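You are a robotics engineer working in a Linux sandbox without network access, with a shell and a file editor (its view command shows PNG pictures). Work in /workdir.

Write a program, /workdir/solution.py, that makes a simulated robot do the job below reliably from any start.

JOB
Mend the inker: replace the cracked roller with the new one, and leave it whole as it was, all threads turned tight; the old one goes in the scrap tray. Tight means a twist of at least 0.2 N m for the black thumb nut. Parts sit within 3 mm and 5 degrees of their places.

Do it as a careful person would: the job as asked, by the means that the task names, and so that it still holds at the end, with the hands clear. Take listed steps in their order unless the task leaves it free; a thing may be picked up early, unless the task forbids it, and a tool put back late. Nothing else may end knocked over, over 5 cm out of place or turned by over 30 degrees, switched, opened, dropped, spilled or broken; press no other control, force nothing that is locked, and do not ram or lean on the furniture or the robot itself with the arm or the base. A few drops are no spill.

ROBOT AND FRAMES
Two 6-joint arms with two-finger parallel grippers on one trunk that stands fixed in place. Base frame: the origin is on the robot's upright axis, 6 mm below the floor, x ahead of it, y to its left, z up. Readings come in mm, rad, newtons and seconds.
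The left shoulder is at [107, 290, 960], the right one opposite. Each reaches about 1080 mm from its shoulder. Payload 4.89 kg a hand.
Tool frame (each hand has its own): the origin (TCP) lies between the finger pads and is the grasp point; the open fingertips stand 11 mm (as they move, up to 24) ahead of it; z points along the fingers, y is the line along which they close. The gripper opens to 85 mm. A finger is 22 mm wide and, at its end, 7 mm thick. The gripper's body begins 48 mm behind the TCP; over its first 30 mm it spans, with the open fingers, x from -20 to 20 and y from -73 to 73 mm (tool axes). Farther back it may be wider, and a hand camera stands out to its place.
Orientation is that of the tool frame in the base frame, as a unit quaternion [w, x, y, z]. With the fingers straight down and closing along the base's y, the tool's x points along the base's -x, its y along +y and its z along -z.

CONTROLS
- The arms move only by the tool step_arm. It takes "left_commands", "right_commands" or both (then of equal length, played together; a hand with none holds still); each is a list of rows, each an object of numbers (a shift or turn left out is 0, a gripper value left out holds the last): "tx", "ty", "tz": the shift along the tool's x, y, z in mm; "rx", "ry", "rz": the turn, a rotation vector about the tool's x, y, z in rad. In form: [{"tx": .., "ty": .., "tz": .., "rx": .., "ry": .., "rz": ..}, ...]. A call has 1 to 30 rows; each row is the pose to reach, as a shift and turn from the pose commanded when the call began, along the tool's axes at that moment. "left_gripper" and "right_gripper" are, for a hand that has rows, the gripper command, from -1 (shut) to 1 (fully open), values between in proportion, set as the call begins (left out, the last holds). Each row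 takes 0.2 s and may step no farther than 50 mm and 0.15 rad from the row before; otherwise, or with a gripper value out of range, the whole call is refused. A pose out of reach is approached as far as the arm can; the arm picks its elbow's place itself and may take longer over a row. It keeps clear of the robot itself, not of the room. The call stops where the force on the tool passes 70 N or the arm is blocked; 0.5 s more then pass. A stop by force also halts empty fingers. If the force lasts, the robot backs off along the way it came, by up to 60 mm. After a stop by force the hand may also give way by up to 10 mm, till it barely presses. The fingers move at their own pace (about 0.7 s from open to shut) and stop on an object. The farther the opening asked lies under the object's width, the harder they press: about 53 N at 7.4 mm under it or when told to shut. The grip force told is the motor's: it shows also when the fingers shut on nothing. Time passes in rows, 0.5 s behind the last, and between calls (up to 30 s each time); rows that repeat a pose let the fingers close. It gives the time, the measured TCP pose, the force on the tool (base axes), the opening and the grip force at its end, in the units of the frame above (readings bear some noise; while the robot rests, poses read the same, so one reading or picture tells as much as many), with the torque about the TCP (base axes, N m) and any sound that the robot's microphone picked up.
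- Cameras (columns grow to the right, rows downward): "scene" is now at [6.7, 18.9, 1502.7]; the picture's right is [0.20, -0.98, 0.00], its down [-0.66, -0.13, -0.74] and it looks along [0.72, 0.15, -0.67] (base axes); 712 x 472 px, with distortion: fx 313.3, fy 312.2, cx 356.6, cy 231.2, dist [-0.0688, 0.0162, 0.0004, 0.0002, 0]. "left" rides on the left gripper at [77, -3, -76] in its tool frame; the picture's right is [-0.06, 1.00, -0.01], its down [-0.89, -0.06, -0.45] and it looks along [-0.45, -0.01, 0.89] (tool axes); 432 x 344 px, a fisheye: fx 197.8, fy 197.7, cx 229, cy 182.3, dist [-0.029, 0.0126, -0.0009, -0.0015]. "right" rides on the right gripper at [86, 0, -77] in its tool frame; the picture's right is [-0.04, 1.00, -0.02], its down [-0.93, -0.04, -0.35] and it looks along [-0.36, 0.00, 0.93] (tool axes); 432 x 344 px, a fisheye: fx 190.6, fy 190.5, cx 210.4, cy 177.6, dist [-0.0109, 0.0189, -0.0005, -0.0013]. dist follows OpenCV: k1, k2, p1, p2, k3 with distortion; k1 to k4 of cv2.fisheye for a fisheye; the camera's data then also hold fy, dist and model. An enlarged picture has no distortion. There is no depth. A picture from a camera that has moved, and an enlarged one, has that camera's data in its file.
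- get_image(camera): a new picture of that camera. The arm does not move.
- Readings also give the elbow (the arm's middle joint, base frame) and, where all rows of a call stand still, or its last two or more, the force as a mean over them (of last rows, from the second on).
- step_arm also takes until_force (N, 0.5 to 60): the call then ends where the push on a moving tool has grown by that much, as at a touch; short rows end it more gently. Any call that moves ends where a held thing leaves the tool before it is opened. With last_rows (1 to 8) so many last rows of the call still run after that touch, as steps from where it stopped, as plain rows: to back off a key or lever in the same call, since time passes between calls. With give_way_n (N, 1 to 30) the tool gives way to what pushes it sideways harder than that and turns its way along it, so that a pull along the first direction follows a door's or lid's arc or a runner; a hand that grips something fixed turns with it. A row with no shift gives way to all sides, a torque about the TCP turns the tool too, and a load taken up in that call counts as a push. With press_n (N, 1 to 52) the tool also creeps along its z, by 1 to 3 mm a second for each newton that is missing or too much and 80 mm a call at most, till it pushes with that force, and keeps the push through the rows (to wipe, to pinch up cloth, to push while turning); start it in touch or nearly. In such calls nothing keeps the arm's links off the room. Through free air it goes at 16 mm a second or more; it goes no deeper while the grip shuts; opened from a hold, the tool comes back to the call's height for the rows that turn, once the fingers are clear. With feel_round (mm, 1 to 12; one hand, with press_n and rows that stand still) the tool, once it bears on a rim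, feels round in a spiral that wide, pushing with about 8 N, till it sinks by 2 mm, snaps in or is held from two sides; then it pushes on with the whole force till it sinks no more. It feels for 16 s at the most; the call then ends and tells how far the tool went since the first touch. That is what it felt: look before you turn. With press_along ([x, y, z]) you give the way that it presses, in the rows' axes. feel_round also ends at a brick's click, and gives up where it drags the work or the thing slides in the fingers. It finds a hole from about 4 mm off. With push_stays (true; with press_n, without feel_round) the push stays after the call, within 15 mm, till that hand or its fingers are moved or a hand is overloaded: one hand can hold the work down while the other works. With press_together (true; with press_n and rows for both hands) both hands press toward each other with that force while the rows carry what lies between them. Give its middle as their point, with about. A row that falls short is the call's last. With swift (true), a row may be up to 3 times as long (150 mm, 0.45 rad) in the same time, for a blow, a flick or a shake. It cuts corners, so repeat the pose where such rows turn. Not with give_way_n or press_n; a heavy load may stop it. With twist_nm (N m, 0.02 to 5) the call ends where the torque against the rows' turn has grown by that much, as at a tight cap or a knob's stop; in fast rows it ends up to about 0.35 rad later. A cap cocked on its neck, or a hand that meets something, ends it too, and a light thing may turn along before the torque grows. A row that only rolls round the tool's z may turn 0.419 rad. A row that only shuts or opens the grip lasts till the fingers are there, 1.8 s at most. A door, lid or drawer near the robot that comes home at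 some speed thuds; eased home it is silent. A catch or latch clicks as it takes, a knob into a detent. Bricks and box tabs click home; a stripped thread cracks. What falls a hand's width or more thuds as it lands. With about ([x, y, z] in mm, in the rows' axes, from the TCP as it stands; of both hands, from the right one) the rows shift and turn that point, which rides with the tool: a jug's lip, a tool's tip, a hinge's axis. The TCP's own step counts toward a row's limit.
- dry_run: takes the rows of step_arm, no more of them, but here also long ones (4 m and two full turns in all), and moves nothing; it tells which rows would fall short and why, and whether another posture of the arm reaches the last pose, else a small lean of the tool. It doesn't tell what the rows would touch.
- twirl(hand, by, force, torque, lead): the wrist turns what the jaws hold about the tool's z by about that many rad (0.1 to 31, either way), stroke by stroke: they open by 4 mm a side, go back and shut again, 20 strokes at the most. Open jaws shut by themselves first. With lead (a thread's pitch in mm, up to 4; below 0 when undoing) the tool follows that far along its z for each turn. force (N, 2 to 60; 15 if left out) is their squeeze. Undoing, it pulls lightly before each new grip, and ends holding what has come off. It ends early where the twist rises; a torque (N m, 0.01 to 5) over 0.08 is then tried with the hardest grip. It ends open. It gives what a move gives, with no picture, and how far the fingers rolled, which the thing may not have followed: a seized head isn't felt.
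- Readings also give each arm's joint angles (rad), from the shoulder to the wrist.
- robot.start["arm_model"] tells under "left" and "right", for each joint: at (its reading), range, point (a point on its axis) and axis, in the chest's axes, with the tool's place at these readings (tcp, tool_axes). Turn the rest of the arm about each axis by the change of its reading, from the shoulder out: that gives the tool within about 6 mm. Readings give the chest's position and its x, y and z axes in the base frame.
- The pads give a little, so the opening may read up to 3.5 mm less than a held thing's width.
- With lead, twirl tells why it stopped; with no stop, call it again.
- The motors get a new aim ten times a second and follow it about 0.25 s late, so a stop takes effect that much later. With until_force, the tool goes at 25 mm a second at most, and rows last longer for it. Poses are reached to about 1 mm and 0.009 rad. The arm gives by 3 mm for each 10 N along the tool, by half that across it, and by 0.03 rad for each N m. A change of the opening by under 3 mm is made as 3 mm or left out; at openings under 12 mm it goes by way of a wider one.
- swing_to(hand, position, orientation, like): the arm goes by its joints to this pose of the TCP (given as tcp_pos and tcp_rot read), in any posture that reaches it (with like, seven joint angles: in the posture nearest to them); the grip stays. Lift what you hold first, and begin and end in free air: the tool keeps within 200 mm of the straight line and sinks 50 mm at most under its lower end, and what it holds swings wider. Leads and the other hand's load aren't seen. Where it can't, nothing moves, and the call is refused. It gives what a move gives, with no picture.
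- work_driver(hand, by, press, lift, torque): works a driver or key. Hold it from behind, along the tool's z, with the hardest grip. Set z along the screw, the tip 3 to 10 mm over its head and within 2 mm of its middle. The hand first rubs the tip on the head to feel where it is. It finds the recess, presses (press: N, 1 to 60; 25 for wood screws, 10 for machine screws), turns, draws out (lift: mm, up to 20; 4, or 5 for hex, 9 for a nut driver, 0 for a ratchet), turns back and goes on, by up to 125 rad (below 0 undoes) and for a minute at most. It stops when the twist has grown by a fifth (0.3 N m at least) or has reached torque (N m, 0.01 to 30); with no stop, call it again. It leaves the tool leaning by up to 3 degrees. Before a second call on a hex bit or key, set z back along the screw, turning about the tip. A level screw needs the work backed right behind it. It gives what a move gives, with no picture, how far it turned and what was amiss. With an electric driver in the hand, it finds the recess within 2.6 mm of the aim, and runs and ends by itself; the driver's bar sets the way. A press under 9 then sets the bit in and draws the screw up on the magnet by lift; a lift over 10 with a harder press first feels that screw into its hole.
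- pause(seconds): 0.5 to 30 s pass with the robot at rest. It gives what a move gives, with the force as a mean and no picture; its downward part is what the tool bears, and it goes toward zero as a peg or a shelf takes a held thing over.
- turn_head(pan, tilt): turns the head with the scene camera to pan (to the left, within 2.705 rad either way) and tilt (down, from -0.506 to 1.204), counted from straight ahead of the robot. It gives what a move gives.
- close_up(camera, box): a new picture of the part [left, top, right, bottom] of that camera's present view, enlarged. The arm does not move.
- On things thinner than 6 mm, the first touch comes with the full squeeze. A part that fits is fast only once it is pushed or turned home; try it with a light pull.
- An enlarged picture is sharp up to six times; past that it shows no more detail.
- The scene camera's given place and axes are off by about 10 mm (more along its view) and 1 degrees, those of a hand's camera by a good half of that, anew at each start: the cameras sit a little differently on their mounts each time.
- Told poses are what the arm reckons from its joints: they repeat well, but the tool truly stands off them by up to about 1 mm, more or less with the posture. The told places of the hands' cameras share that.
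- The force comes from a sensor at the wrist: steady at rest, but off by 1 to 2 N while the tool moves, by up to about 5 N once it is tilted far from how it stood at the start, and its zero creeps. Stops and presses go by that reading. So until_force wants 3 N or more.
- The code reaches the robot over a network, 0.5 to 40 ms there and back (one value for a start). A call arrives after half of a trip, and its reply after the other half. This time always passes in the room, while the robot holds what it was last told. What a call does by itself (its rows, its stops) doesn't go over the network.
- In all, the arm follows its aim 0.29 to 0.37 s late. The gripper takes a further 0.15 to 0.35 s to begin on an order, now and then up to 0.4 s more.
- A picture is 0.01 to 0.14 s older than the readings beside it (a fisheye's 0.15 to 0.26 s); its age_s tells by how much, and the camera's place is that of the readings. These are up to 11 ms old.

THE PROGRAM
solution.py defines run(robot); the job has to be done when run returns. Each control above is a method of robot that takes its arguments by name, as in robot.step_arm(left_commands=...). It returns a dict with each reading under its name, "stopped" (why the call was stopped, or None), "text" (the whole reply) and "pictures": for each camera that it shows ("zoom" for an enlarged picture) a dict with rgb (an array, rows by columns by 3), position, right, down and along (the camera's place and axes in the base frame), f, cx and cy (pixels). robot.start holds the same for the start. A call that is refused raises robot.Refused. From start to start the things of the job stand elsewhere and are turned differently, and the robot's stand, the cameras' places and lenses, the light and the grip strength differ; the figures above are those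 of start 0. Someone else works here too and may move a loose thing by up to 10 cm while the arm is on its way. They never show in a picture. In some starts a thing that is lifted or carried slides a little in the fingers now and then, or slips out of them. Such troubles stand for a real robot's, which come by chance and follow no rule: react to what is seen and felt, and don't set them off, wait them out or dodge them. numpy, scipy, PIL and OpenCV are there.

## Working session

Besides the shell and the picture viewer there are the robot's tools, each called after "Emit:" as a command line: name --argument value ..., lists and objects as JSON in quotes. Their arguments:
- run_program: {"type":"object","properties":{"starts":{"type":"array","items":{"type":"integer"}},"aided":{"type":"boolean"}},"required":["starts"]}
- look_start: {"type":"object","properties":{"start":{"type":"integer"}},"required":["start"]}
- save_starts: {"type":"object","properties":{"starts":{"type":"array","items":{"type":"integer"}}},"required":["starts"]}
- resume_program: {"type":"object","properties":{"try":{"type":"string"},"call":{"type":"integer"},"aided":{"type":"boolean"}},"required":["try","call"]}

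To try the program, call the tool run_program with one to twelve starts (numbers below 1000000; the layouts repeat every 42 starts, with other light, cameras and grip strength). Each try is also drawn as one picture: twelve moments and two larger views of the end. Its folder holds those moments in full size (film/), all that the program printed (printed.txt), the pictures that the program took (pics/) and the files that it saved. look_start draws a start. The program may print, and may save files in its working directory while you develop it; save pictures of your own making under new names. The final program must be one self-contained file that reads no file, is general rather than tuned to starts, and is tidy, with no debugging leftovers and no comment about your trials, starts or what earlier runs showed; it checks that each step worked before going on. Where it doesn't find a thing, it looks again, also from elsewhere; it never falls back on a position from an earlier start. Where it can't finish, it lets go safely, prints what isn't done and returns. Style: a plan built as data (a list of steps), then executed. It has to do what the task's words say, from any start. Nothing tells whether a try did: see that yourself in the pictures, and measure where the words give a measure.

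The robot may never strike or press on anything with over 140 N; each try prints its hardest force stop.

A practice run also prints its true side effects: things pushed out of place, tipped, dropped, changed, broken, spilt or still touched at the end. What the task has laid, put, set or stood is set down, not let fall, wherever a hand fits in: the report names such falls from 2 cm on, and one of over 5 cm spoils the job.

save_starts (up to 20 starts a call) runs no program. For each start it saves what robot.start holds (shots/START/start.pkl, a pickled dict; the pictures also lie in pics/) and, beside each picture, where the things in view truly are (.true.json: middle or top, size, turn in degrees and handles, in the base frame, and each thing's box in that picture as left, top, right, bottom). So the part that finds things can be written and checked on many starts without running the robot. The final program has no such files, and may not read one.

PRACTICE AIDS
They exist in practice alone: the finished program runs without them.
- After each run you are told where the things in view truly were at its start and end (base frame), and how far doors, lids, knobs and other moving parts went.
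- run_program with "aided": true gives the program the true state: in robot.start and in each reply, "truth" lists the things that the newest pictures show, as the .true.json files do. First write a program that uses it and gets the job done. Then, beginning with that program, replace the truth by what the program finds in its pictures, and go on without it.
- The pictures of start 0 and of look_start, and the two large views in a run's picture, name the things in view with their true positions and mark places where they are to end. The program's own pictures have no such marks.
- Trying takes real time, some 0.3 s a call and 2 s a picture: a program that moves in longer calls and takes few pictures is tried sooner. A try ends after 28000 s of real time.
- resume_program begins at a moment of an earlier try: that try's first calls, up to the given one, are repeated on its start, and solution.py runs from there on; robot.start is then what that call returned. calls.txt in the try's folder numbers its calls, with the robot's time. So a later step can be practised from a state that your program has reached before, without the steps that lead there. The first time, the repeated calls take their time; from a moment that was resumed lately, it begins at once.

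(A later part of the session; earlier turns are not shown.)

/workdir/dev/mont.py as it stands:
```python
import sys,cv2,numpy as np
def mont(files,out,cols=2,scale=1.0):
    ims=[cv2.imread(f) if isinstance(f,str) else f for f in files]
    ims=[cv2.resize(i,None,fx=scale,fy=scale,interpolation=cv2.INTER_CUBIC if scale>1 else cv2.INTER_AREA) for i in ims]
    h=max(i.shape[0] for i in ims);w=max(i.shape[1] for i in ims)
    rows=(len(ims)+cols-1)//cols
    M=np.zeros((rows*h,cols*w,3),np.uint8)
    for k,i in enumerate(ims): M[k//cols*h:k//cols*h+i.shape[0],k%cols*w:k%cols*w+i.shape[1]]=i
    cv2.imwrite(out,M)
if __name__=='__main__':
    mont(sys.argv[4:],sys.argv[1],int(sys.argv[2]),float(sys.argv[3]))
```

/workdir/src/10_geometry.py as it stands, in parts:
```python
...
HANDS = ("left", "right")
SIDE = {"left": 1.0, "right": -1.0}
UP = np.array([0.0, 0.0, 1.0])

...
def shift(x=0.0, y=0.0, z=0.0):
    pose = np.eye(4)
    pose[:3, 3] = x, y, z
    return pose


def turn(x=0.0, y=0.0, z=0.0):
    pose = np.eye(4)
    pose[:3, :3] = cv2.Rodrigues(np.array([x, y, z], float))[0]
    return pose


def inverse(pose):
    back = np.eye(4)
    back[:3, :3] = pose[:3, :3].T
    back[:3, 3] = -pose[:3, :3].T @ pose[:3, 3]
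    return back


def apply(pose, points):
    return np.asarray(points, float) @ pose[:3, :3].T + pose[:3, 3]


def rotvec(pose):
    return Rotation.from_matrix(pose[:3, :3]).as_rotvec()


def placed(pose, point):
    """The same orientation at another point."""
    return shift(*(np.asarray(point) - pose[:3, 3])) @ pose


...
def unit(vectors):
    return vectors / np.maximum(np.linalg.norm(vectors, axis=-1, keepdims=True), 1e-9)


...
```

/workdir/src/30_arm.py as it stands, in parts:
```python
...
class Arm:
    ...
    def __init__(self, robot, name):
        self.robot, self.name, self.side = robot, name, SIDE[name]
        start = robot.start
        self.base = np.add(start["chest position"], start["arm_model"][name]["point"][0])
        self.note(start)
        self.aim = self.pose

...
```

Emit:
run_program --starts '[2,9,12,25,29,38]' --aided true

```text
start 2: the program ran to its end; ended at 97 s after 85 calls; force stops 0; side effects: none; picture: runs/009_start2/film.png
truly, at the start (base frame, mm): cream rider roller middle [810.0, -36.0, 896.0], turned -96.0 degrees; copper roller middle [810.0, -36.0, 862.0], turned -96.0 degrees; new roller middle [765.0, -333.0, 779.0], turned -96.0 degrees; aluminium bridge middle [810.0, -36.0, 916.0], turned -96.0 degrees; black thumb nut middle [821.0, 58.0, 935.0], turned -96.0 degrees; black thumb nut middle [800.0, -131.0, 935.0], turned -96.0 degrees; cracked roller middle [810.0, -36.0, 820.0], turned -96.0 degrees; scrap tray inside top [899.0, 244.0, 745.0], turned -106.0 degrees
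truly, at the end (base frame, mm): cream rider roller middle [810.0, -36.0, 896.0], turned -96.0 degrees; copper roller middle [810.0, -36.0, 862.0], turned -96.0 degrees; new roller middle [765.0, -333.0, 779.0], turned -96.0 degrees; aluminium bridge middle [810.0, -36.0, 916.0], turned -96.0 degrees; black thumb nut middle [821.0, 58.0, 935.0], turned -96.0 degrees; black thumb nut middle [800.0, -131.0, 935.0], turned -96.0 degrees; cracked roller middle [810.0, -36.0, 820.0], turned -96.0 degrees; scrap tray inside top [899.0, 244.0, 745.0], turned -106.0 degrees

start 9: the program ran to its end; ended at 93 s after 85 calls; force stops 0; side effects: none; picture: runs/009_start9/film.png
truly, at the start (base frame, mm): cream rider roller middle [799.0, 28.0, 878.0], turned -103.0 degrees; copper roller middle [799.0, 28.0, 847.0], turned -103.0 degrees; new roller middle [719.0, -262.0, 770.0], turned -103.0 degrees; aluminium bridge middle [799.0, 28.0, 897.0], turned -103.0 degrees; black thumb nut middle [820.0, 114.0, 915.0], turned -103.0 degrees; black thumb nut middle [779.0, -58.0, 915.0], turned -103.0 degrees; cracked roller middle [799.0, 28.0, 808.0], turned -103.0 degrees; scrap tray inside top [884.0, 316.0, 739.0], turned -96.0 degrees
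truly, at the end (base frame, mm): cream rider roller middle [799.0, 28.0, 878.0], turned -103.0 degrees; copper roller middle [799.0, 28.0, 847.0], turned -103.0 degrees; new roller middle [719.0, -262.0, 770.0], turned -103.0 degrees; aluminium bridge middle [799.0, 28.0, 897.0], turned -103.0 degrees; black thumb nut middle [820.0, 114.0, 915.0], turned -103.0 degrees; black thumb nut middle [779.0, -58.0, 915.0], turned -103.0 degrees; cracked roller middle [799.0, 28.0, 808.0], turned -103.0 degrees; scrap tray inside top [884.0, 316.0, 739.0], turned -96.0 degrees

start 12: the program ran to its end; ended at 93 s after 85 calls; force stops 0; side effects: none; picture: runs/009_start12/film.png
truly, at the start (base frame, mm): cream rider roller middle [806.0, 9.0, 883.0], turned -102.0 degrees; copper roller middle [806.0, 9.0, 851.0], turned -102.0 degrees; new roller middle [731.0, -282.0, 770.0], turned -102.0 degrees; aluminium bridge middle [806.0, 9.0, 903.0], turned -102.0 degrees; black thumb nut middle [825.0, 99.0, 921.0], turned -102.0 degrees; black thumb nut middle [787.0, -81.0, 921.0], turned -102.0 degrees; cracked roller middle [806.0, 9.0, 810.0], turned -102.0 degrees; scrap tray inside top [904.0, 285.0, 738.0], turned -96.0 degrees
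truly, at the end (base frame, mm): cream rider roller middle [806.0, 9.0, 883.0], turned -102.0 degrees; copper roller middle [806.0, 9.0, 851.0], turned -102.0 degrees; new roller middle [731.0, -282.0, 770.0], turned -102.0 degrees; aluminium bridge middle [806.0, 9.0, 903.0], turned -102.0 degrees; black thumb nut middle [825.0, 99.0, 921.0], turned -102.0 degrees; black thumb nut middle [787.0, -81.0, 921.0], turned -102.0 degrees; cracked roller middle [806.0, 9.0, 810.0], turned -102.0 degrees; scrap tray inside top [904.0, 285.0, 738.0], turned -96.0 degrees

start 25: the program ran to its end; ended at 93 s after 85 calls; force stops 0; side effects: none; picture: runs/009_start25/film.png
truly, at the start (base frame, mm): cream rider roller middle [810.0, -17.0, 892.0], turned -76.0 degrees; copper roller middle [810.0, -17.0, 859.0], turned -76.0 degrees; new roller middle [868.0, -311.0, 778.0], turned -76.0 degrees; aluminium bridge middle [810.0, -17.0, 912.0], turned -76.0 degrees; black thumb nut middle [788.0, 74.0, 930.0], turned -76.0 degrees; black thumb nut middle [832.0, -107.0, 930.0], turned -76.0 degrees; cracked roller middle [810.0, -17.0, 818.0], turned -76.0 degrees; scrap tray inside top [787.0, 297.0, 745.0], turned -63.0 degrees
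truly, at the end (base frame, mm): cream rider roller middle [810.0, -17.0, 892.0], turned -76.0 degrees; copper roller middle [810.0, -17.0, 859.0], turned -76.0 degrees; new roller middle [868.0, -311.0, 778.0], turned -76.0 degrees; aluminium bridge middle [810.0, -17.0, 912.0], turned -76.0 degrees; black thumb nut middle [788.0, 74.0, 930.0], turned -76.0 degrees; black thumb nut middle [832.0, -107.0, 930.0], turned -76.0 degrees; cracked roller middle [810.0, -17.0, 818.0], turned -76.0 degrees; scrap tray inside top [787.0, 297.0, 745.0], turned -63.0 degrees

start 29: the program ran to its end; ended at 93 s after 85 calls; force stops 0; side effects: none; picture: runs/009_start29/film.png
truly, at the start (base frame, mm): cream rider roller middle [793.0, -11.0, 895.0], turned -97.0 degrees; copper roller middle [793.0, -11.0, 861.0], turned -97.0 degrees; new roller middle [746.0, -307.0, 777.0], turned -97.0 degrees; aluminium bridge middle [793.0, -11.0, 915.0], turned -97.0 degrees; black thumb nut middle [805.0, 85.0, 934.0], turned -97.0 degrees; black thumb nut middle [781.0, -106.0, 934.0], turned -97.0 degrees; cracked roller middle [793.0, -11.0, 818.0], turned -97.0 degrees; scrap tray inside top [878.0, 277.0, 742.0], turned -81.0 degrees; vacuum flask middle [660.0, 244.0, 871.0], turned 141.0 degrees
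truly, at the end (base frame, mm): cream rider roller middle [793.0, -11.0, 895.0], turned -97.0 degrees; copper roller middle [793.0, -11.0, 861.0], turned -97.0 degrees; new roller middle [746.0, -307.0, 777.0], turned -97.0 degrees; aluminium bridge middle [793.0, -11.0, 915.0], turned -97.0 degrees; black thumb nut middle [805.0, 85.0, 934.0], turned -97.0 degrees; black thumb nut middle [781.0, -106.0, 934.0], turned -97.0 degrees; cracked roller middle [793.0, -11.0, 818.0], turned -97.0 degrees; scrap tray inside top [878.0, 277.0, 742.0], turned -81.0 degrees

start 38: the program ran to its end; ended at 93 s after 85 calls; force stops 0; side effects: none; picture: runs/009_start38/film.png
truly, at the start (base frame, mm): cream rider roller middle [855.0, 117.0, 887.0], turned -78.0 degrees; copper roller middle [855.0, 117.0, 855.0], turned -78.0 degrees; new roller middle [908.0, -179.0, 776.0], turned -78.0 degrees; aluminium bridge middle [855.0, 117.0, 906.0], turned -78.0 degrees; black thumb nut middle [837.0, 205.0, 924.0], turned -78.0 degrees; black thumb nut middle [874.0, 29.0, 924.0], turned -78.0 degrees; cracked roller middle [855.0, 117.0, 815.0], turned -78.0 degrees; scrap tray inside top [814.0, 430.0, 744.0], turned -78.0 degrees; tall can with yellow ink middle [672.0, 122.0, 816.0], turned -98.0 degrees
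truly, at the end (base frame, mm): cream rider roller middle [855.0, 117.0, 887.0], turned -78.0 degrees; copper roller middle [855.0, 117.0, 855.0], turned -78.0 degrees; new roller middle [908.0, -179.0, 776.0], turned -78.0 degrees; aluminium bridge middle [855.0, 117.0, 906.0], turned -78.0 degrees; black thumb nut middle [837.0, 205.0, 924.0], turned -78.0 degrees; black thumb nut middle [874.0, 29.0, 924.0], turned -78.0 degrees; cracked roller middle [855.0, 117.0, 815.0], turned -78.0 degrees; scrap tray inside top [814.0, 430.0, 744.0], turned -78.0 degrees
```

```bash
cd /workdir; head -14 runs/009_start38/log.txt | cut -c1-200; grep roll runs/009_start38/log.txt | tail -2; python3 - <<'E'
import sys,pickle,cv2,numpy as np
sys.path.insert(0,'dev')
from mont import mont
d=pickle.load(open('runs/009_start38/data.pkl','rb'))['views']
ims=[cv2.resize(d[n]['pic']['rgb'][...,::-1],None,fx=432/d[n]['pic']['rgb'].shape[1],fy=432/d[n]['pic']['rgb'].shape[1],interpolation=cv2.INTER_AREA) for n in 'scene_wide scene left_survey0 left_survey1 left_f85 left_f20 left_nut0 left_nut1 right_survey0 rack rack2 tray'.split()]
mont(ims,'/tmp/a.png',4,0.9)
E
```

```text
    2.7 l 10 {} [ 519.8  599.6 1230.3] err [-0.2 -0.4  0.3] 0.003 F [-0.2 -0.5 -0.3] M [ 0.06 -0.04 -0.02] w 85.2 0.0  
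    6.5 r 16 {} [ 519.7 -600.1 1229.4] err [-0.3 -0.1 -0.6] 0.002 F [-0.5  0.5  0.6] M [-0.08 -0.07 -0.03] w 85.2 0.0  
    12.8 l 18 {'gripper': 1.0} [ 801.   163.8 1066.5] err [ 1.41  1.02 -0.24] 0.003 F [ 0.7  0.5 -1.5] M [-0.12  0.02 -0.11] w 85.2 0.1  
roll (np.float64(215.47276813291649), np.float64(0.5378692019437155)) [0.045, 0.442, 0.0, 1.487, 2.477, 1.201, -0.538] [241.1, 404.8, 1344.2] [ 240.91  411.4  1344.58]
    16.1 l 8 {'gripper': 1.0} [ 783.3  113.2 1066.6] err [ 0.05  0.47 -0.14] 0.006 F [ 1.4  0.6 -1.5] M [-0.06  0.06 -0.07] w 85.2 0.0  
roll (np.float64(204.7881590504877), np.float64(-0.2872080270038859)) [0.295, 0.476, 0.0, 1.454, 2.553, 1.785, 0.286] [244.0, 357.0, 1338.0] [ 246.66  363.11 1337.65]
    19.2 l 7 {} [ 670.5  170.2 1046.1] err [0.5  0.51 1.1 ] 0.006 F [ 0.4 -0.5  0.3] M [ 0.06  0.06 -0.02] w 85.2 0.1  
    21.8 l 1 {'gripper': 0.18} [ 670.7  170.  1046.2] err [ 0.2 -0.2  0.1] 0.0 F [ 0.4 -0.2  0.7] M [ 0.01  0.05 -0.02] w 50.3 0.1  
    24.1 l 1 {'gripper': -0.53} [ 670.7  170.  1046.2] err [ 0.2 -0.2  0.1] 0.0 F [ 0.4 -0.3  0.2] M [ 0.03  0.05 -0.02] w 20.4 0.0  
    28.8 l 15 {'gripper': 1.0} [836.4 204.8 993.7] err [-0.6 -0.2 -0.3] 0.006 F [-0.3  0.   0.4] M [-0.02 -0.04 -0.02] w 85.2 0.1  
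    33.4 l 15 {'gripper': 1.0} [837.3 205.1 993.9] err [ 0.3  0.1 -0.1] 0.005 F [-0.2 -0.2  0.2] M [ 0.   -0.01 -0.01] w 85.2 0.0  
    38.1 l 15 {'gripper': 1.0} [837.3 204.9 993.8] err [ 0.3 -0.1 -0.2] 0.005 F [0.2 0.1 0.1] M [0.01 0.03 0.  ] w 85.2 0.1  
    43.2 l 17 {} [ 784.   424.5 1043.2] err [-0.66  0.74 -0.8 ] 0.009 F [ 0.2 -0.2  0.4] M [ 0.01  0.03 -0.01] w 85.2 0.0  
    47.4 l 13 {} [ 521.9  599.5 1231.5] err [ 1.9 -0.5  1.5] 0.009 F [ 0.4 -0.3  0.6] M [0.05 0.05 0.  ] w 85.2 0.1  
roll (np.float64(94.71623451865139), np.float64(-0.7139394572033719)) [0.283, 0.747, 0.0, 0.972, 2.194, 1.11, -0.712] [336.0, -332.9, 1272.0] [ 337.3  -339.73 1272.01]
roll (np.float64(118.01739437660615), np.float64(0.09773332426815963)) [0.482, 0.702, 0.0, 1.089, 2.436, 1.642, 0.098] [300.0, -287.1, 1285.2] [ 303.04 -292.86 1284.74]
```

View /tmp/a.png

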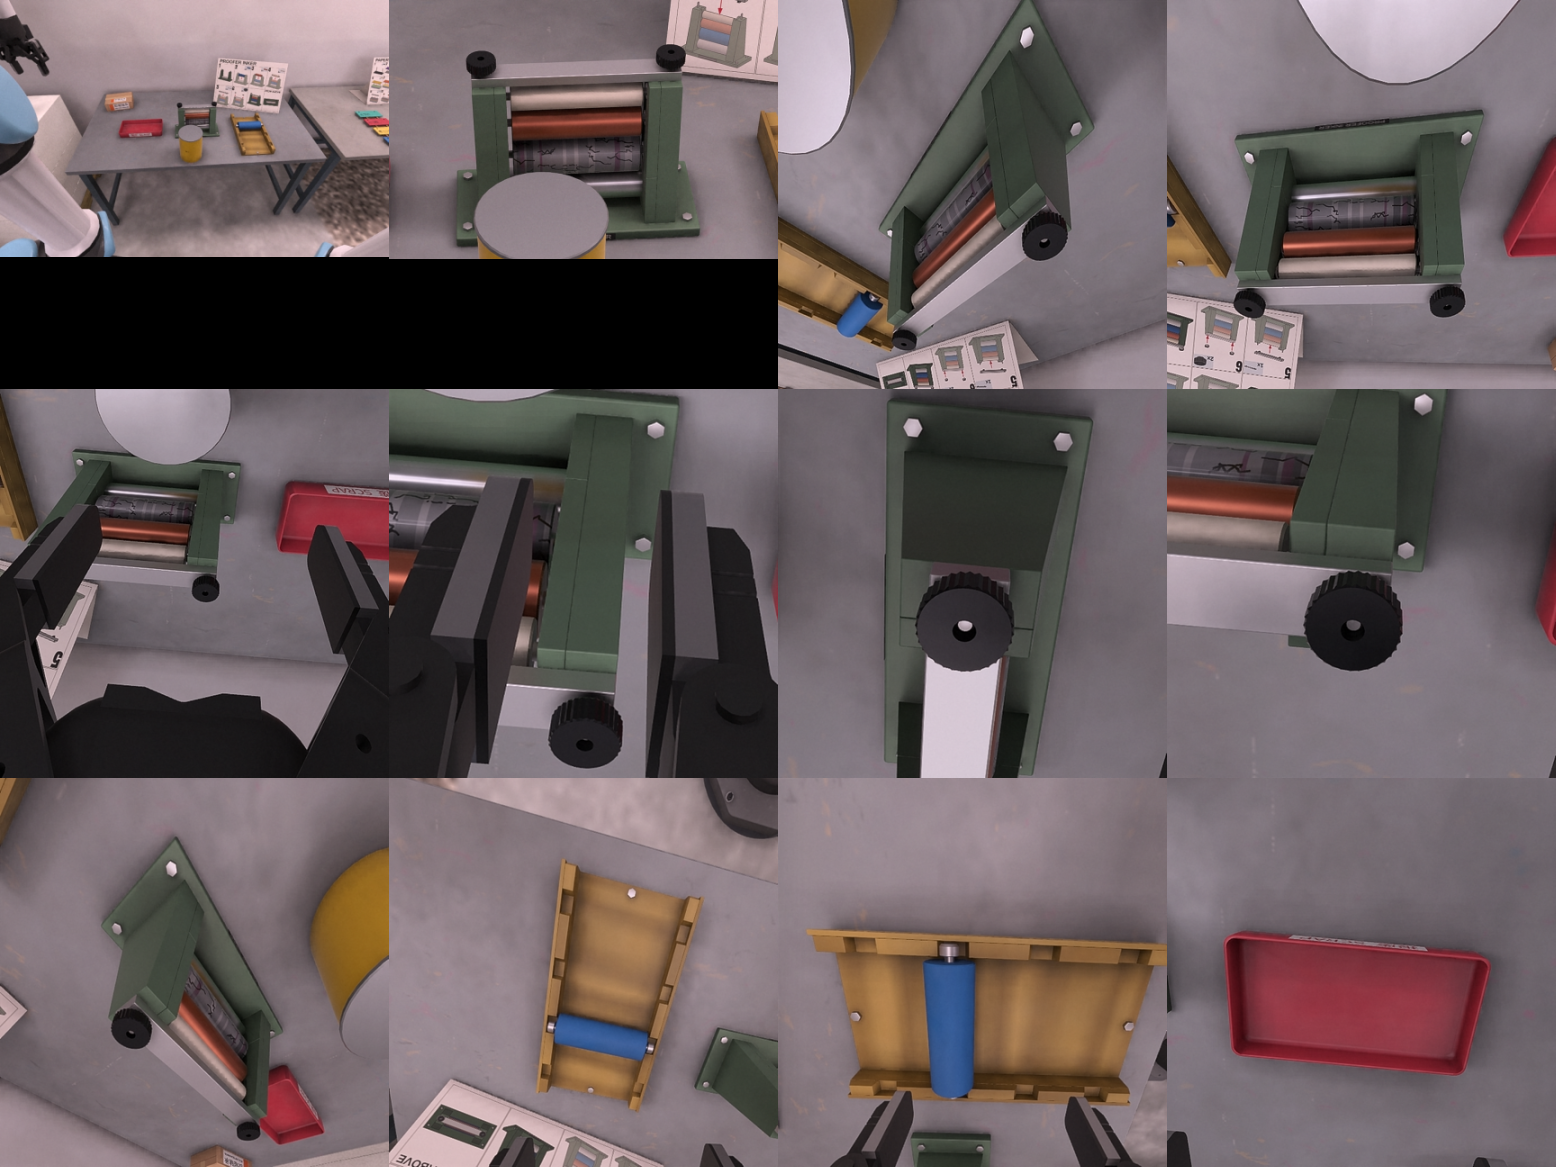

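```bash
cd /workdir; cat > src/20_shapes.py <<'E'


# ---------------------------------------------------------------- shapes

class Body:
    """A rigid thing made of convex solids, each given by its corners."""

    def __init__(self, *solids):
        self.corners = np.vstack(solids)
        self.planes, ends, normals, first = [], [], [], 0
        for corners in solids:
            hull = ConvexHull(corners)
            self.planes.append(np.unique(hull.equations.round(6), axis=0))
            for face, neighbours in enumerate(hull.neighbors):
                for i, other in enumerate(neighbours):
                    pair = hull.equations[[face, other], :3]
                    if other > face and pair[0] @ pair[1] < 0.99999:
                        ends.append(first + np.delete(hull.simplices[face], i))
                        normals.append(pair)
            first += len(corners)
        self.ends, self.normals = np.array(ends), np.array(normals)
        self.sharp = np.sum(self.normals[:, 0] * self.normals[:, 1], axis=1) < 0.9

    def edges_from(self, eye):
        """Corner pairs of the creases and silhouettes that face the eye."""
        facing = np.einsum("efi,ei->ef", self.normals, eye - self.corners[self.ends[:, 0]]) > 0
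        return self.ends[np.where(self.sharp, facing.any(axis=1), facing[:, 0] != facing[:, 1])]

    def hides(self, points, eye):
        hidden = np.zeros(len(points), bool)
        for planes in self.planes:
            start = points @ planes[:, :3].T + planes[:, 3] + 0.05
            rise = planes[:, :3] @ eye + planes[:, 3] + 0.05 - start
            cut = -start / np.where(np.abs(rise) < 1e-9, 1e-9, rise)
            hidden |= np.where(rise < 0, cut, 0).max(axis=1).clip(0) < np.where(rise >= 0, cut, 1).min(axis=1)
        return hidden

    def distance(self, points):
        """A lower bound of each point's distance; below zero inside."""
        return np.min([(points @ planes[:, :3].T + planes[:, 3]).max(axis=1) for planes in self.planes], axis=0)


def block(xs, ys, zs):
    return np.array([(x, y, z) for x in xs for y in ys for z in zs], float)


def prism(profile, ys):
    """An (x, z) profile drawn out along y."""
    return np.array([(x, y, z) for x, z in profile for y in ys], float)


def circle(radius, sides=40):
    angles = (np.arange(sides) + 0.5) * 2 * np.pi / sides
    return radius * np.c_[np.cos(angles), np.sin(angles)]


def post(radius, zs, sides=40):
    return prism(circle(radius, sides), zs)[:, [0, 2, 1]]


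def both(value):
    return -value, value
E
cat > src/40_vision.py <<'E'


# ---------------------------------------------------------------- seeing

def nudge(v):
    """The small motion (shift, turn) as a pose."""
    return shift(*v[:3]) @ turn(*v[3:6])


class Placed:
    """A body at a pose; a fit may change the pose and the scale."""

    def __init__(self, body, pose, scale=1.0):
        self.body, self.pose, self.scale = body, pose, scale

    @property
    def matrix(self):
        return self.pose @ np.diag([self.scale] * 3 + [1.0])

    def at(self, x=0.0, y=0.0, z=0.0):
        """The pose at a point of the body."""
        return self.pose @ shift(*self.scale * np.array([x, y, z]))

    def distance(self, points):
        return self.scale * self.body.distance(apply(np.linalg.inv(self.matrix), points))

    def adjust(self, change):
        self.pose, self.scale = self.pose @ nudge(change), self.scale * (1 + change[6])


class View:
    """A picture with its camera. The mount corrects the place that the camera is said to have."""

    def __init__(self, picture, mount):
        self.rgb, self.mount = picture["rgb"], mount
        axes = np.column_stack([picture[k] for k in ("right", "down", "along")])
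        self.told = shift(*picture["position"]) @ turn(*Rotation.from_matrix(axes).as_rotvec())
        self.focal = np.array([picture["f"], picture.get("fy", picture["f"])])
        self.centre = np.array([picture["cx"], picture["cy"]]) - PIXEL_OFFSET
        self.model, self.dist = picture.get("model"), picture.get("dist")
        self.size = np.array(self.rgb.shape[1::-1])
        self.tone = cv2.GaussianBlur(np.log(self.rgb.astype(np.float32) + 25), (0, 0), 0.7)

    @property
    def pose(self):
        return self.told @ self.mount.pose

    def project(self, points):
        local = apply(inverse(self.pose), points)
        off = np.maximum(np.linalg.norm(local[..., :2], axis=-1), 1e-9)
        if self.model == "fisheye":
            angle = np.arctan2(off, local[..., 2])
            radius = angle * np.polyval([*self.dist[::-1], 1], angle ** 2)
        else:
            radius = np.minimum(off / np.maximum(local[..., 2], 1e-3), 20)
            if self.model == "radial":
                radius = radius * np.polyval([self.dist[1], self.dist[0], 1], radius ** 2)
        return self.centre + self.focal * local[..., :2] * (radius / off)[..., None]

    def inside(self, pixels, border=3):
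        return np.all((pixels >= border) & (pixels <= self.size - 1 - border), axis=-1)


def sample(image, pixels, border=cv2.BORDER_REPLICATE):
    """The image at a two-dimensional array of pixel positions."""
    return cv2.remap(image, pixels.astype(np.float32), None, cv2.INTER_LINEAR, borderMode=border)


def outline(view, thing, others=(), spacing=4.0):
    """Points (in the thing's own frame) on its visible edges, and the edges' normals in the picture."""
    matrix, eye = thing.matrix, view.pose[:3, 3]
    pairs = thing.body.edges_from(apply(np.linalg.inv(matrix), eye))
    ends = thing.body.corners[pairs]
    lengths = np.linalg.norm(np.diff(view.project(apply(matrix, ends)), axis=1)[:, 0], axis=1).clip(1e-6, 1500)
    total = np.cumsum(lengths)
    marks = np.arange(spacing / 2, total[-1], spacing)
    edge = np.searchsorted(total, marks)
    run = ends[edge, 1] - ends[edge, 0]
    share = (total[edge] - marks) / lengths[edge]
    local = ends[edge, 0] + share[:, None] * run
    world = apply(matrix, local)
    keep = np.flatnonzero(view.inside(view.project(world)))
    for other in [thing] + [o for o in others if o is not thing]:
        back = np.linalg.inv(other.matrix)
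        keep = keep[~other.body.hides(apply(back, world[keep]), apply(back, eye))]
    tangent = unit(view.project(apply(matrix, local[keep] + 0.1 * unit(run[keep]))) - view.project(world[keep]))
    outline.source = pairs[edge[keep]], share[keep]  #DBG
    return local[keep], tangent[:, ::-1] * [1, -1]


def edge_peaks(view, pixels, normals, reach):
    """Offsets and strengths (0 to 1) of the picture's edges along each normal."""
    steps = np.arange(-reach - 2, reach + 3)
    line = pixels[:, None] + steps[:, None] * normals[:, None]
    along = (normals[:, ::-1] * [1, -1])[:, None]
    strips = [sample(view.tone, line + k * along) for k in (-2, -1, 0, 1, 2)]
    profile = np.mean(strips, axis=0)
    slope = np.linalg.norm(profile[:, 2:] - profile[:, :-2], axis=2) / 2
    askew = np.linalg.norm(strips[3] + strips[4] - strips[0] - strips[1], axis=2)[:, 2:-2] / 6
    before, middle, after = slope[:, :-2], slope[:, 1:-1], slope[:, 2:]
    peak = (middle > before) & (middle >= after) & view.inside(line[:, 2:-2], 1)
    offsets = steps[2:-2] + peak * (after - before) / np.maximum(2 * (2 * middle - before - after), 1e-6)
    height = peak * np.maximum(middle - 1.5 * askew - 0.006, 0)
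    return offsets, height ** 2 / (height ** 2 + 0.03 ** 2)


def support(view, thing, others=(), slack=1.5):
    """The share of the thing's visible outline that the picture confirms, and the outline's length."""
    local, normals = outline(view, thing, others)
    if len(local) < 8:
        return 0.0, 0
    offsets, strength = edge_peaks(view, view.project(apply(thing.matrix, local)), normals, 3)
    return float(np.mean(np.max(strength * np.exp(-0.5 * (offsets / slack) ** 2), axis=1))), len(local)


def fit(sights, freedom, widths=(8, 4, 2, 1.2)):
    """Move things till their outlines lie on the pictures' edges.

    sights: (view, things to match, things that hide them); freedom: thing -> its seven spreads
    (shift, turn, scale, in its own frame); widths: the search widths in pixels, coarse to fine.
    """
    free = [(thing, i, s) for thing, spreads in freedom.items() for i, s in enumerate(spreads) if s]
    moved = np.zeros(len(free))
    for width in widths:
        slopes, offsets, strengths = [], [], []
        for view, things, others in sights:
            for thing in things:
                local, normals = outline(view, thing, [*things, *others])
                if not len(local):
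                    continue
                pixels = view.project(apply(thing.matrix, local))
                slope = np.zeros((len(local), len(free)))
                for column, (mover, i, spread) in enumerate(free):
                    if mover is thing or mover is view.mount:
                        state = mover.pose, mover.scale
                        mover.adjust(1e-3 * spread * np.eye(7)[i])
                        slope[:, column] = 1e3 * np.sum((view.project(apply(thing.matrix, local)) - pixels) * normals, axis=1)
                        mover.pose, mover.scale = state
                offset, strength = edge_peaks(view, pixels, normals, int(2.5 * width) + 1)
                slopes.append(slope)
                offsets.append(offset)
                strengths.append(strength)
        if not slopes:
            return
        slope, offset, strength = np.vstack(slopes), np.vstack(offsets), np.vstack(strengths)
        step = np.zeros(len(free))
        for blur in np.geomspace(width, 0.55 * width, 8):
            pull = strength * np.exp(-0.5 * ((offset - (slope @ step)[:, None]) / blur) ** 2)
            total = pull.sum(axis=1) + 1e-9
            weight = total / (total + 0.3) / (8 * blur ** 2)
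            target = np.sum(pull * offset, axis=1) / total
            step = np.linalg.solve(slope.T @ (weight[:, None] * slope) + np.eye(len(free)), slope.T @ (weight * target) - moved)
        moved += step
        for (mover, i, spread), amount in zip(free, step):
            mover.adjust(amount * spread * np.eye(7)[i])
E
sed -i 's/^UP = np.array(\[0.0, 0.0, 1.0\])/&\nPIXEL_OFFSET = 0.5/' src/10_geometry.py
cat > dev/lib.py <<'E'
import glob,os,sys,pickle
for _f in sorted(glob.glob('/workdir/src/*.py')): exec(compile(open(_f).read(),_f,'exec'))
sys.path.insert(0,'/workdir/dev')
from mont import mont
np.set_printoptions(precision=2, suppress=True, linewidth=200)
def debug(*a): print(*a)
def debug_save(*a): pass
def debug_view(*a,**k): pass
def draw(view,things,others=(),z=2,gain=1.0):
    im=cv2.resize(np.ascontiguousarray(view.rgb[...,::-1]),None,fx=z,fy=z,interpolation=cv2.INTER_CUBIC)
    if gain!=1: im=(255*(im/255.)**(1/gain)).astype(np.uint8)
    for t,col in zip(things,[(0,255,255),(255,0,255),(0,255,0),(255,255,0)]*3):
        l,n=outline(view,t,[*things,*others],spacing=4)
        for p in view.project(apply(t.matrix,l)): cv2.circle(im,tuple(np.round(((p+.5)*z-.5)*16).astype(int)),12,col,-1,cv2.LINE_AA,4)
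    return im
def vec(p): return np.r_[p[:3,3],np.degrees(rotvec(p))]
E
cat > dev/dims.py <<'E'
from lib import *
import json
D=dict(bx=45,by=125,bh=12,ub=32,ut=19,top=166,yo=100,yw=79.5,yi=67.5,slot=8.5,ch=3,chh=6,
  sr=18,sz=34,r1=22,r2=18,r3=14,z1=74,hl=63.5,brx=12,bry=100,brt=176,sy=90,nr=14,nt=191,hole=3,
  px=11,pt=7,pl=37.5,tip0=24.5,link=57.15,ld=5,po=0,
  br=8,b0=70,b1=78.3,ar=4,
  rx0=-170,rx1=100,ryo=84,ryw=80,ryi=68,rf=6,rt=40,rw=46,rn=27,nw=9,n0=-140,n1=-70,n3=70,rz=35,n2=0)
if os.path.exists('/workdir/dev/dims.json'): D.update(json.load(open('/workdir/dev/dims.json')))
def roller(d,r): return [prism(circle(r),both(d['hl'])),prism(circle(d['ar'],20),both(d['b0']))]+[prism(circle(d['br'],28),(s*d['b0'],s*d['b1'])) for s in(1,-1)]
def inker(d):
    S=[block(both(d['bx']),both(d['by']),(0,d['bh']))]
    for s in(1,-1):
        S.append(prism([(x*d['ub'],d['bh']) for x in(1,-1)]+[(x*d['ut'],d['top']) for x in(1,-1)],(s*d['yw'],s*d['yo'])))
        for x in(1,-1):
            S.append(prism([(x*d['ub'],d['bh']),(x*d['slot'],d['bh']),(x*d['slot'],d['top']-d['chh']),(x*(d['slot']+d['ch']),d['top']),(x*d['ut'],d['top'])],(s*d['yi'],s*d['yw'])))
        S.append(post(d['nr'],(d['brt'],d['nt']))+[0,s*d['sy'],0])
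        S.append(post(d['hole'],(d['nt']-1,d['nt']+.01),20)+[0,s*d['sy'],0])
    S.append(prism(circle(d['sr']),both(d['yi']))+[0,0,d['sz']])
    z=d['z1']
    for r,z in((d['r1'],z),(d['r2'],z+d['r1']+d['r2']),(d['r3'],z+d['r1']+2*d['r2']+d['r3'])): S.append(prism(circle(r),both(d['hl']))+[0,0,z])
    S.append(block(both(d['brx']),both(d['bry']),(d['top'],d['brt'])))
    return S
def pads(d,w):
    tip=d['tip0']-np.sqrt(d['link']**2-d['ld']**2)+np.sqrt(d['link']**2-(w/2-d['ld'])**2)
    return [block(both(d['px']),(s*(w/2+d['po']),s*(w/2+d['pt'])),(tip-d['pl'],tip)) for s in(1,-1)]
def knuckles(d,w):
    tip=d['tip0']-np.sqrt(d['link']**2-d['ld']**2)+np.sqrt(d['link']**2-(w/2-d['ld'])**2)
    S=[block((-20,20),(-40,40),(-80,-48))]
    for s in(1,-1):
        S.append(block(both(8),(s*(w/2+6),s*(w/2+15)),(tip-45,tip-7)))
        S.append(np.vstack([block(both(19),(s*(w/2+4),s*(w/2+36)),(tip-38,)),block(both(20),(s*5,s*68),(-70,))]))
    return S
def rack(d):
    S=[block((d['rx0'],d['rx1']),both(d['ryw']),(0,d['rf']))]
    xs=[d['rx0']]+[d[n]+q*d['nw'] for n in('n0','n1','n2','n3') for q in(-1,1)]+[d['rx1']]
    for s in(1,-1):
        S.append(block((d['rx0'],d['rx1']),(s*d['ryw'],s*d['ryo']),(0,d['rw'])))
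        S.append(block((d['rx0'],d['rx1']),(s*d['ryi'],s*d['ryw']),(d['rf'],d['rn'])))
        for i in range(0,10,2): S.append(block(xs[i:i+2],(s*d['ryi'],s*d['ryw']),(d['rn'],d['rt'])))
    return S
def load(path):
    data=pickle.load(open(path+'/data.pkl','rb')); T={t['name']:t for t in data['truth']}
    k=T['aluminium bridge']['size'][0]/200; c=T['copper roller']['centre']; yaw=np.radians(T['copper roller']['yaw']+90)
    M={h:Placed(None,np.eye(4)) for h in('left','right','scene')}
    V={}
    for n,v in data['views'].items():
        V[n]=View(v['pic'],M[v['hand']]); V[n].tool=v['tool']; V[n].opening=v['opening']; V[n].hand=v['hand']
    return T,k,shift(c[0],c[1],c[2]-(D['z1']+D['r1']+D['r2'])*k)@turn(z=yaw),M,V
if __name__=='__main__':
    T,k,P,M,V=load('/workdir/runs/009_start25')
    I=Placed(Body(*inker(D)),P,k)
    names=[n for n in V if ('survey' in n or '_nut' in n or '_f' in n) and 'wide' not in n]
    def sight(n):
        v=V[n]; return v,[I,Placed(Body(*pads(D,v.opening)),v.tool)],[Placed(Body(*knuckles(D,v.opening)),v.tool)]
    fr={M[h]:(4,4,4,.008,.008,.008,0) for h in HANDS}
    fit([sight(n) for n in names],fr,(20,14,10,8,6))
    for h in HANDS: print(vec(M[h].pose))
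    mont([draw(*sight(n),z=1.8,gain=1.5) for n in('left_survey0','left_survey1','right_f50','right_nut0')],'/tmp/a.png',2)
E
cd dev; time python3 dims.py
```

```text
[ 2.44 -6.49 -3.41 -0.27  0.32  0.4 ]
[-1.63 -0.67 -0.76 -0.9   0.29 -0.34]
real	0m2.144s
user	0m2.176s
sys	0m0.128s
```

View /tmp/a.png

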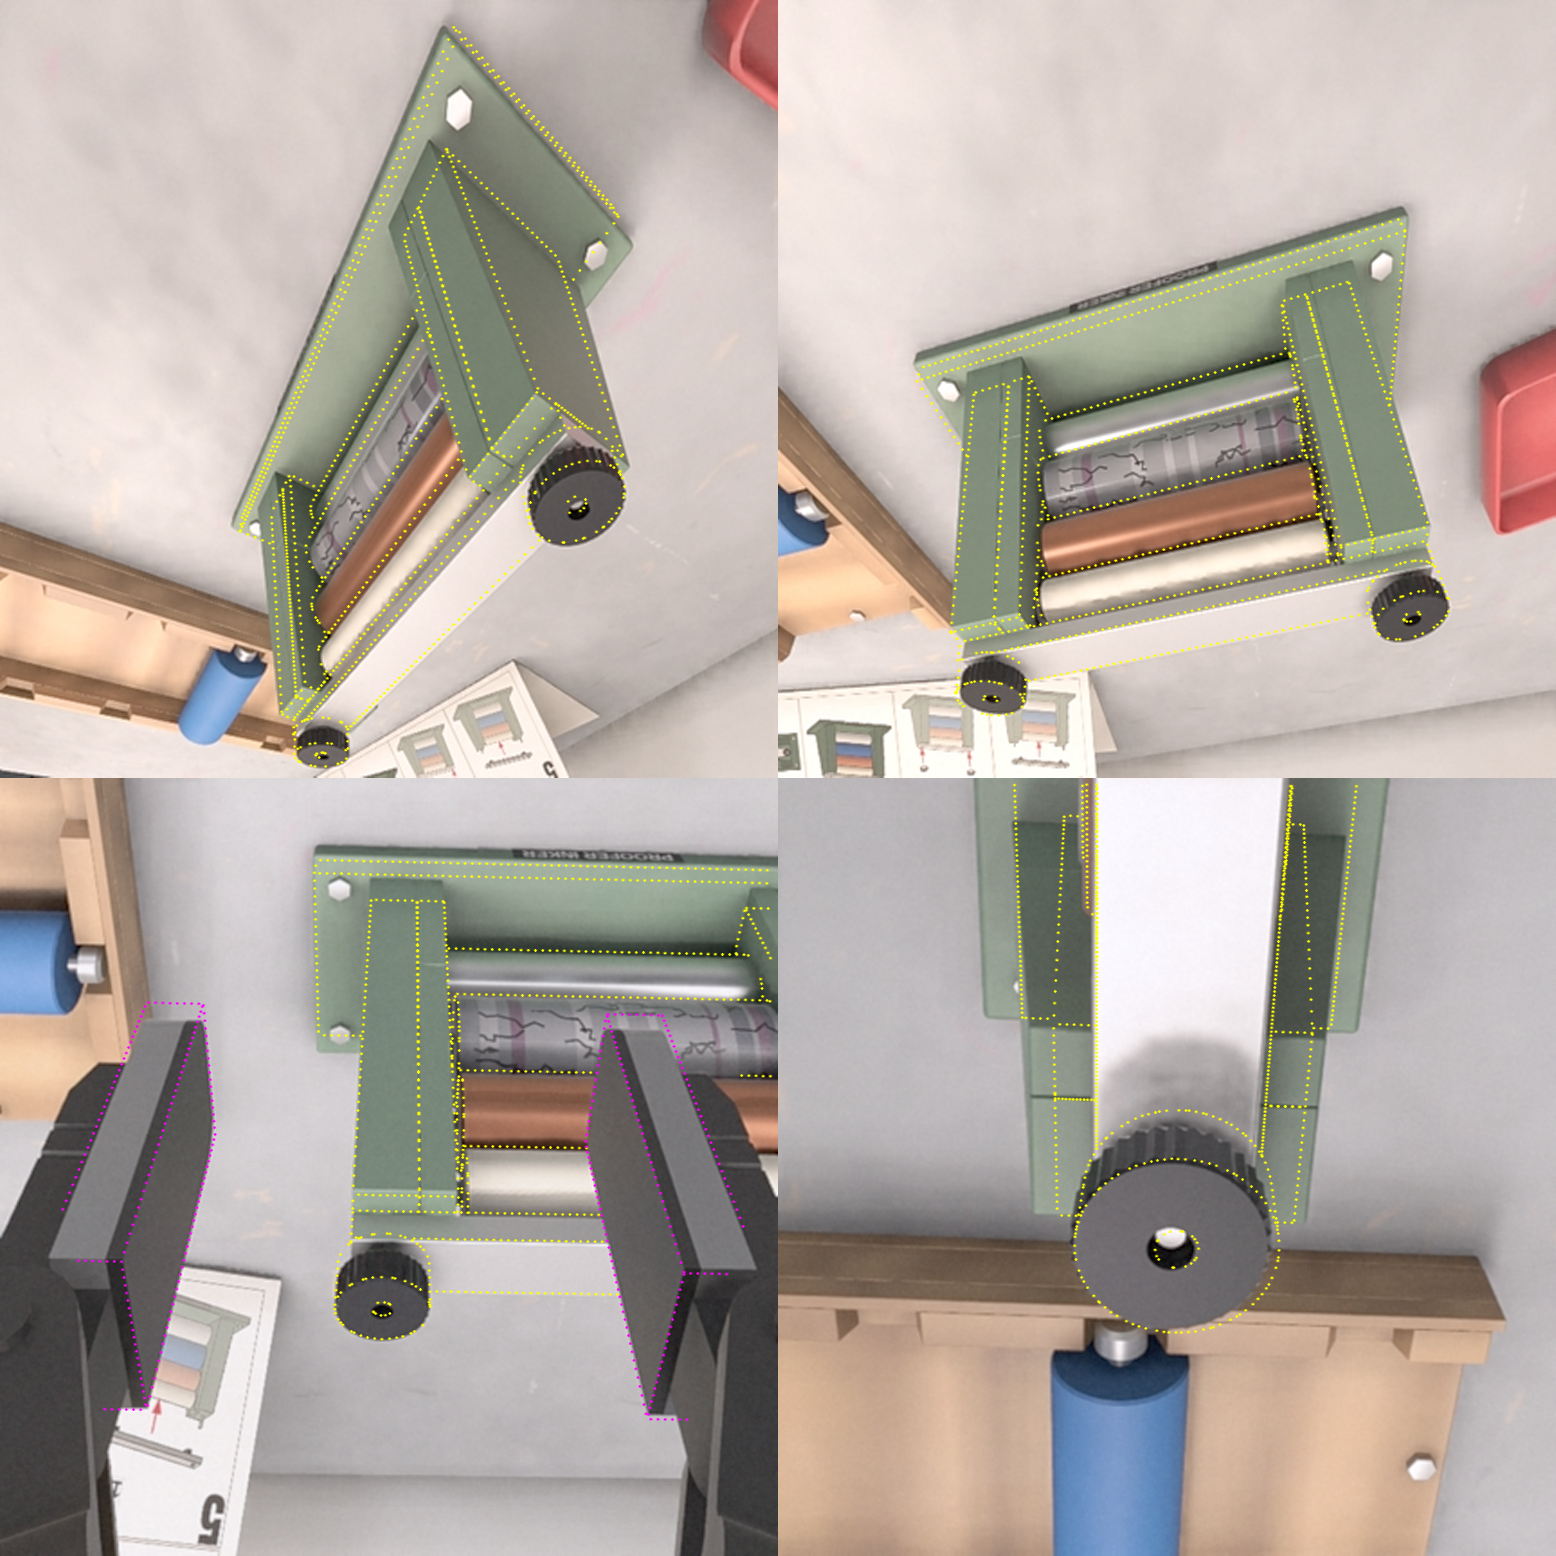

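```bash
cd /workdir/dev; python3 - <<'E'
s=open('dims.py').read()
s=s.replace("bx=45,by=125,bh=12,ub=32,ut=19","bx=52,by=125,bh=12,ub=41,ut=23,nb=180,nc=8,pr=1.3").replace("px=11,pt=7,pl=37.5,tip0=24.5","px=11,pt=7.6,pl=37.5,tip0=24").replace("hole=3,","hole=3.3,")
s=s.replace("S.append(post(d['nr'],(d['brt'],d['nt']))+[0,s*d['sy'],0])","S.append(post(d['nr'],(d['nb'],d['nt']))+[0,s*d['sy'],0])")
s=s.replace("return [block(both(d['px']),(s*(w/2+d['po']),s*(w/2+d['pt'])),(tip-d['pl'],tip)) for s in(1,-1)]","return [block(both(d['px']),(s*(w/2+a),s*(w/2+b)),(tip-d['pl'],tip)) for s in(1,-1) for a,b in((d['po'],d['pr']),(d['pr'],d['pt']))]")
open('dims.py','w').write(s)
E
cat > dimfit.py <<'E'
from dims import *
import scipy.sparse as sp
def solve(items,X,S,widths,quiet=False):
    """items: (view, fn(X)->(viewpose, [(solids, matrix, match)]), keys)"""
    keys=list(S); X0=dict(X); idx={k:i for i,k in enumerate(keys)}
    for width in widths:
        J=[];O=[];W=[]
        for v,fn,ks in items:
            def setv(p): v.told=p
            vp,parts=fn(X); setv(vp)
            things=[Placed(Body(*s),np.eye(4)) for s,m,_ in parts]
            for t,(s,m,_) in zip(things,parts): t.scale=np.linalg.norm(m[:3,0]); t.pose=m@np.diag([1/t.scale]*3+[1])
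            outs=[]
            for t,p in zip(things,parts):
                if p[2]:
                    l,n=outline(v,t,things,5); outs.append((n,*outline.source))
                else: outs.append(None)
            def px(X):
                vp,parts=fn(X); setv(vp); R=[]
                for (s,m,_),o in zip(parts,outs):
                    if o is None: continue
                    c=np.vstack(s); e=c[o[1]]; R.append(v.project(apply(m,e[:,0]+o[2][:,None]*(e[:,1]-e[:,0]))))
                return np.vstack(R)
            N=np.vstack([o[0] for o in outs if o is not None]); p0=px(X)
            if len(p0)==0: continue
            j=np.zeros((len(p0),len(keys)),np.float32)
            for k in ks:
                if k in S:
                    Y=dict(X); Y[k]+=1e-3*S[k]; j[:,idx[k]]=np.sum((px(Y)-p0)*N,1)*1e3
            px(X)
            o,w=edge_peaks(v,p0,N,int(2.5*width)+1); J.append(sp.csr_matrix(j));O.append(o);W.append(w)
            v.things=[t for t,p in zip(things,parts) if p[2]]; v.others=things
        J=sp.vstack(J).astype(float);O=np.vstack(O);W=np.vstack(W); step=np.zeros(len(keys)); moved=np.array([(X[k]-X0[k])/S[k] for k in keys])
        for blur in np.geomspace(width,.55*width,10):
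            pull=W*np.exp(-.5*((O-(J@step)[:,None])/blur)**2); tot=pull.sum(1)+1e-9; w=tot/(tot+.3)/(4*blur**2); t=(pull*O).sum(1)/tot
            H=(J.T@sp.diags(w)@J).toarray()+np.eye(len(keys)); step=np.linalg.solve(H,J.T@(w*t)-moved)
        for k,s in zip(keys,step): X[k]+=s*S[k]
        if not quiet: print(width,round(float((tot/(tot+.3)).mean()),3),round(float(np.sqrt(np.average((t-J@step)**2,weights=w))),3),end=' | ')
    sd=np.sqrt(np.diag(np.linalg.inv(H)))
    return {k:sd[idx[k]]*S[k] for k in keys}
def build(runs,withrack,dimsd=3):
    X=dict(D); S={k:dimsd for k in D}; S['bry']=.3; S['link']=0.01; S['n2']=.01; S['px']=.3;S['pl']=.3; items=[]; info={}
    X['off']=0;S['off']=.5
    for r in runs:
        T,k,P,M,V=load(r); info[r]=(T,k,P,M,V)
        def add(name,sds):
            ks=[(r,name,i) for i in range(len(sds))]
            for kk,s in zip(ks,sds): X[kk]=0;S[kk]=s
            return ks
        ki=add('inker',[.6,.6,1,.006,.002]); kr=add('rack',[1,1,.02])
        km={h:add(h,[4,4,4,.008,.008,.008]) for h in HANDS}
        nr=T['new roller']['centre']
        for n,v in V.items():
            if v.hand=='scene' or 'wide' in n or n=='tray' or ('rack' in n and not withrack): continue
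            kv=add(n,[.3,.3,.3,.001,.001,.001,.2])
            v.mount=Placed(None,np.eye(4))
            def fn(X,v=v,n=n,told=v.told,kv=kv,ki=ki,kr=kr,km=km[v.hand],P=P,k=k,nr=nr):
                g=lambda ks:np.array([X[q] for q in ks])
                a=g(ki); tool=v.tool@nudge(g(kv)); w=v.opening+X[kv[6]]; sc=np.diag([k*(1+a[4])]*3+[1])
                if 'rack' in n:
                    b=g(kr); m=placed(P,[nr[0],nr[1],P[2,3]+a[2]])@shift(*b[:2])@turn(z=b[2])@sc
                    main=(rack(X)+[s+[0,0,X['rz']] for s in roller(X,X['r1'])],m,True)
                else: main=(inker(X),P@shift(*a[:3])@turn(z=a[3])@sc,True)
                return tool@inverse(v.tool)@told@nudge(g(km)),[main,(pads(X,w),tool,True),(knuckles(X,w),tool,False)]
            items.append((v,fn,list(D)+kv+ki+km[v.hand]+kr))
    return items,X,S,info
if __name__=='__main__':
    runs=sorted(glob.glob('/workdir/runs/009_*'))
    items,X,S,info=build(runs,len(sys.argv)>2)
    sd=solve(items,X,S,eval(sys.argv[1]))
    print(); print({k:(round(float(X[k]),2)) for k in D if sd[k]<1})
    json.dump({k:float(X[k]) for k in D},open('dims.json','w')); pickle.dump(X,open('X.pkl','wb'))
    for r in runs:
        print(r[-8:],np.array([X[(r,'inker',i)] for i in range(5)])*[1,1,1,57.3,100],*[np.array([X[(r,h,i)] for i in range(6)])*[1,1,1,57.3,57.3,57.3] for h in HANDS])
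E
time python3 dimfit.py "(20,12,8,6,4,3,2,1.5,1.2)"
cat > t1.py <<'E'
from dims import *
X=pickle.load(open('X.pkl','rb')); r='/workdir/runs/009_start25'
T,k,P,M,V=load(r)
for h in HANDS: M[h].pose=nudge([X[(r,h,i)] for i in range(6)])
nr=T['new roller']['centre']
R=Placed(Body(*rack(D),*[s+[0,0,D['rz']] for s in roller(D,D['r1'])]),placed(P,[nr[0],nr[1],P[2,3]]),k)
mont([draw(V[n],[R],z=1.9) for n in('rack','rack2')],'/tmp/a.png',2)
E
python3 t1.py
```

```text
20 0.788 4.202 | 12 0.757 2.484 | 8 0.726 1.591 | 6 0.711 1.138 | 4 0.681 0.795 | 3 0.664 0.626 | 2 0.623 0.533 | 1.5 0.59 0.477 | 1.2 0.565 0.426 | 
{'bx': 54.84, 'by': 124.86, 'bh': 11.07, 'ub': 44.69, 'ut': 22.1, 'nb': 179.65, 'pr': 1.53, 'top': 165.33, 'yo': 99.91, 'yw': 79.7, 'yi': 68.08, 'slot': 22.92, 'ch': -11.29, 'chh': 6.32, 'sr': 18.3, 'sz': 34.33, 'r1': 22.03, 'r2': 17.8, 'r3': 14.08, 'z1': 74.04, 'hl': 64.08, 'brx': 12.54, 'bry': 100.14, 'brt': 166.71, 'sy': 90.04, 'nr': 13.3, 'nt': 190.38, 'hole': 13.33, 'px': 10.92, 'pt': 6.6, 'pl': 37.19, 'tip0': 23.84, 'link': 57.15, 'ld': 5.79, 'po': 0.0, 'n2': 0.0}
_start12 [ 0.25 -0.15 -0.53 -0.01 -0.12] [ 4.17 -1.26  7.21 -0.15  0.14  0.16] [-0.9   7.63 -2.11 -0.31 -0.06 -0.07]
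9_start2 [ 0.67 -1.29 -0.54 -0.42  0.35] [-0.41  3.46  1.2   0.41 -0.34  0.16] [-2.73  2.94 -1.53  0.02  0.62 -0.21]
_start25 [-0.05 -0.07  1.01 -0.46 -0.03] [ 2.87 -4.2  -5.61  0.25  0.01  0.04] [-1.84  0.07 -1.17 -0.57  0.46 -0.14]
_start29 [0.51 0.23 0.26 0.05 0.16] [-3.93 -4.92  0.48  0.04 -0.18  0.01] [ 2.12 -4.39  2.31  0.26  0.16  0.43]
_start38 [ 0.06 -0.02  0.81 -0.12 -0.43] [-0.51  0.43 -3.6   0.01  0.5   0.88] [ -7.48  -1.91 -11.72   0.41  -0.16  -0.22]
9_start9 [ 0.27 -0.62  0.04 -0.44  0.07] [-4.64  2.76  3.38 -0.59  0.06  0.31] [ 2.98 -4.24  7.75 -0.16  0.71  0.38]
real	1m32.687s
user	1m31.612s
sys	0m1.403s
```

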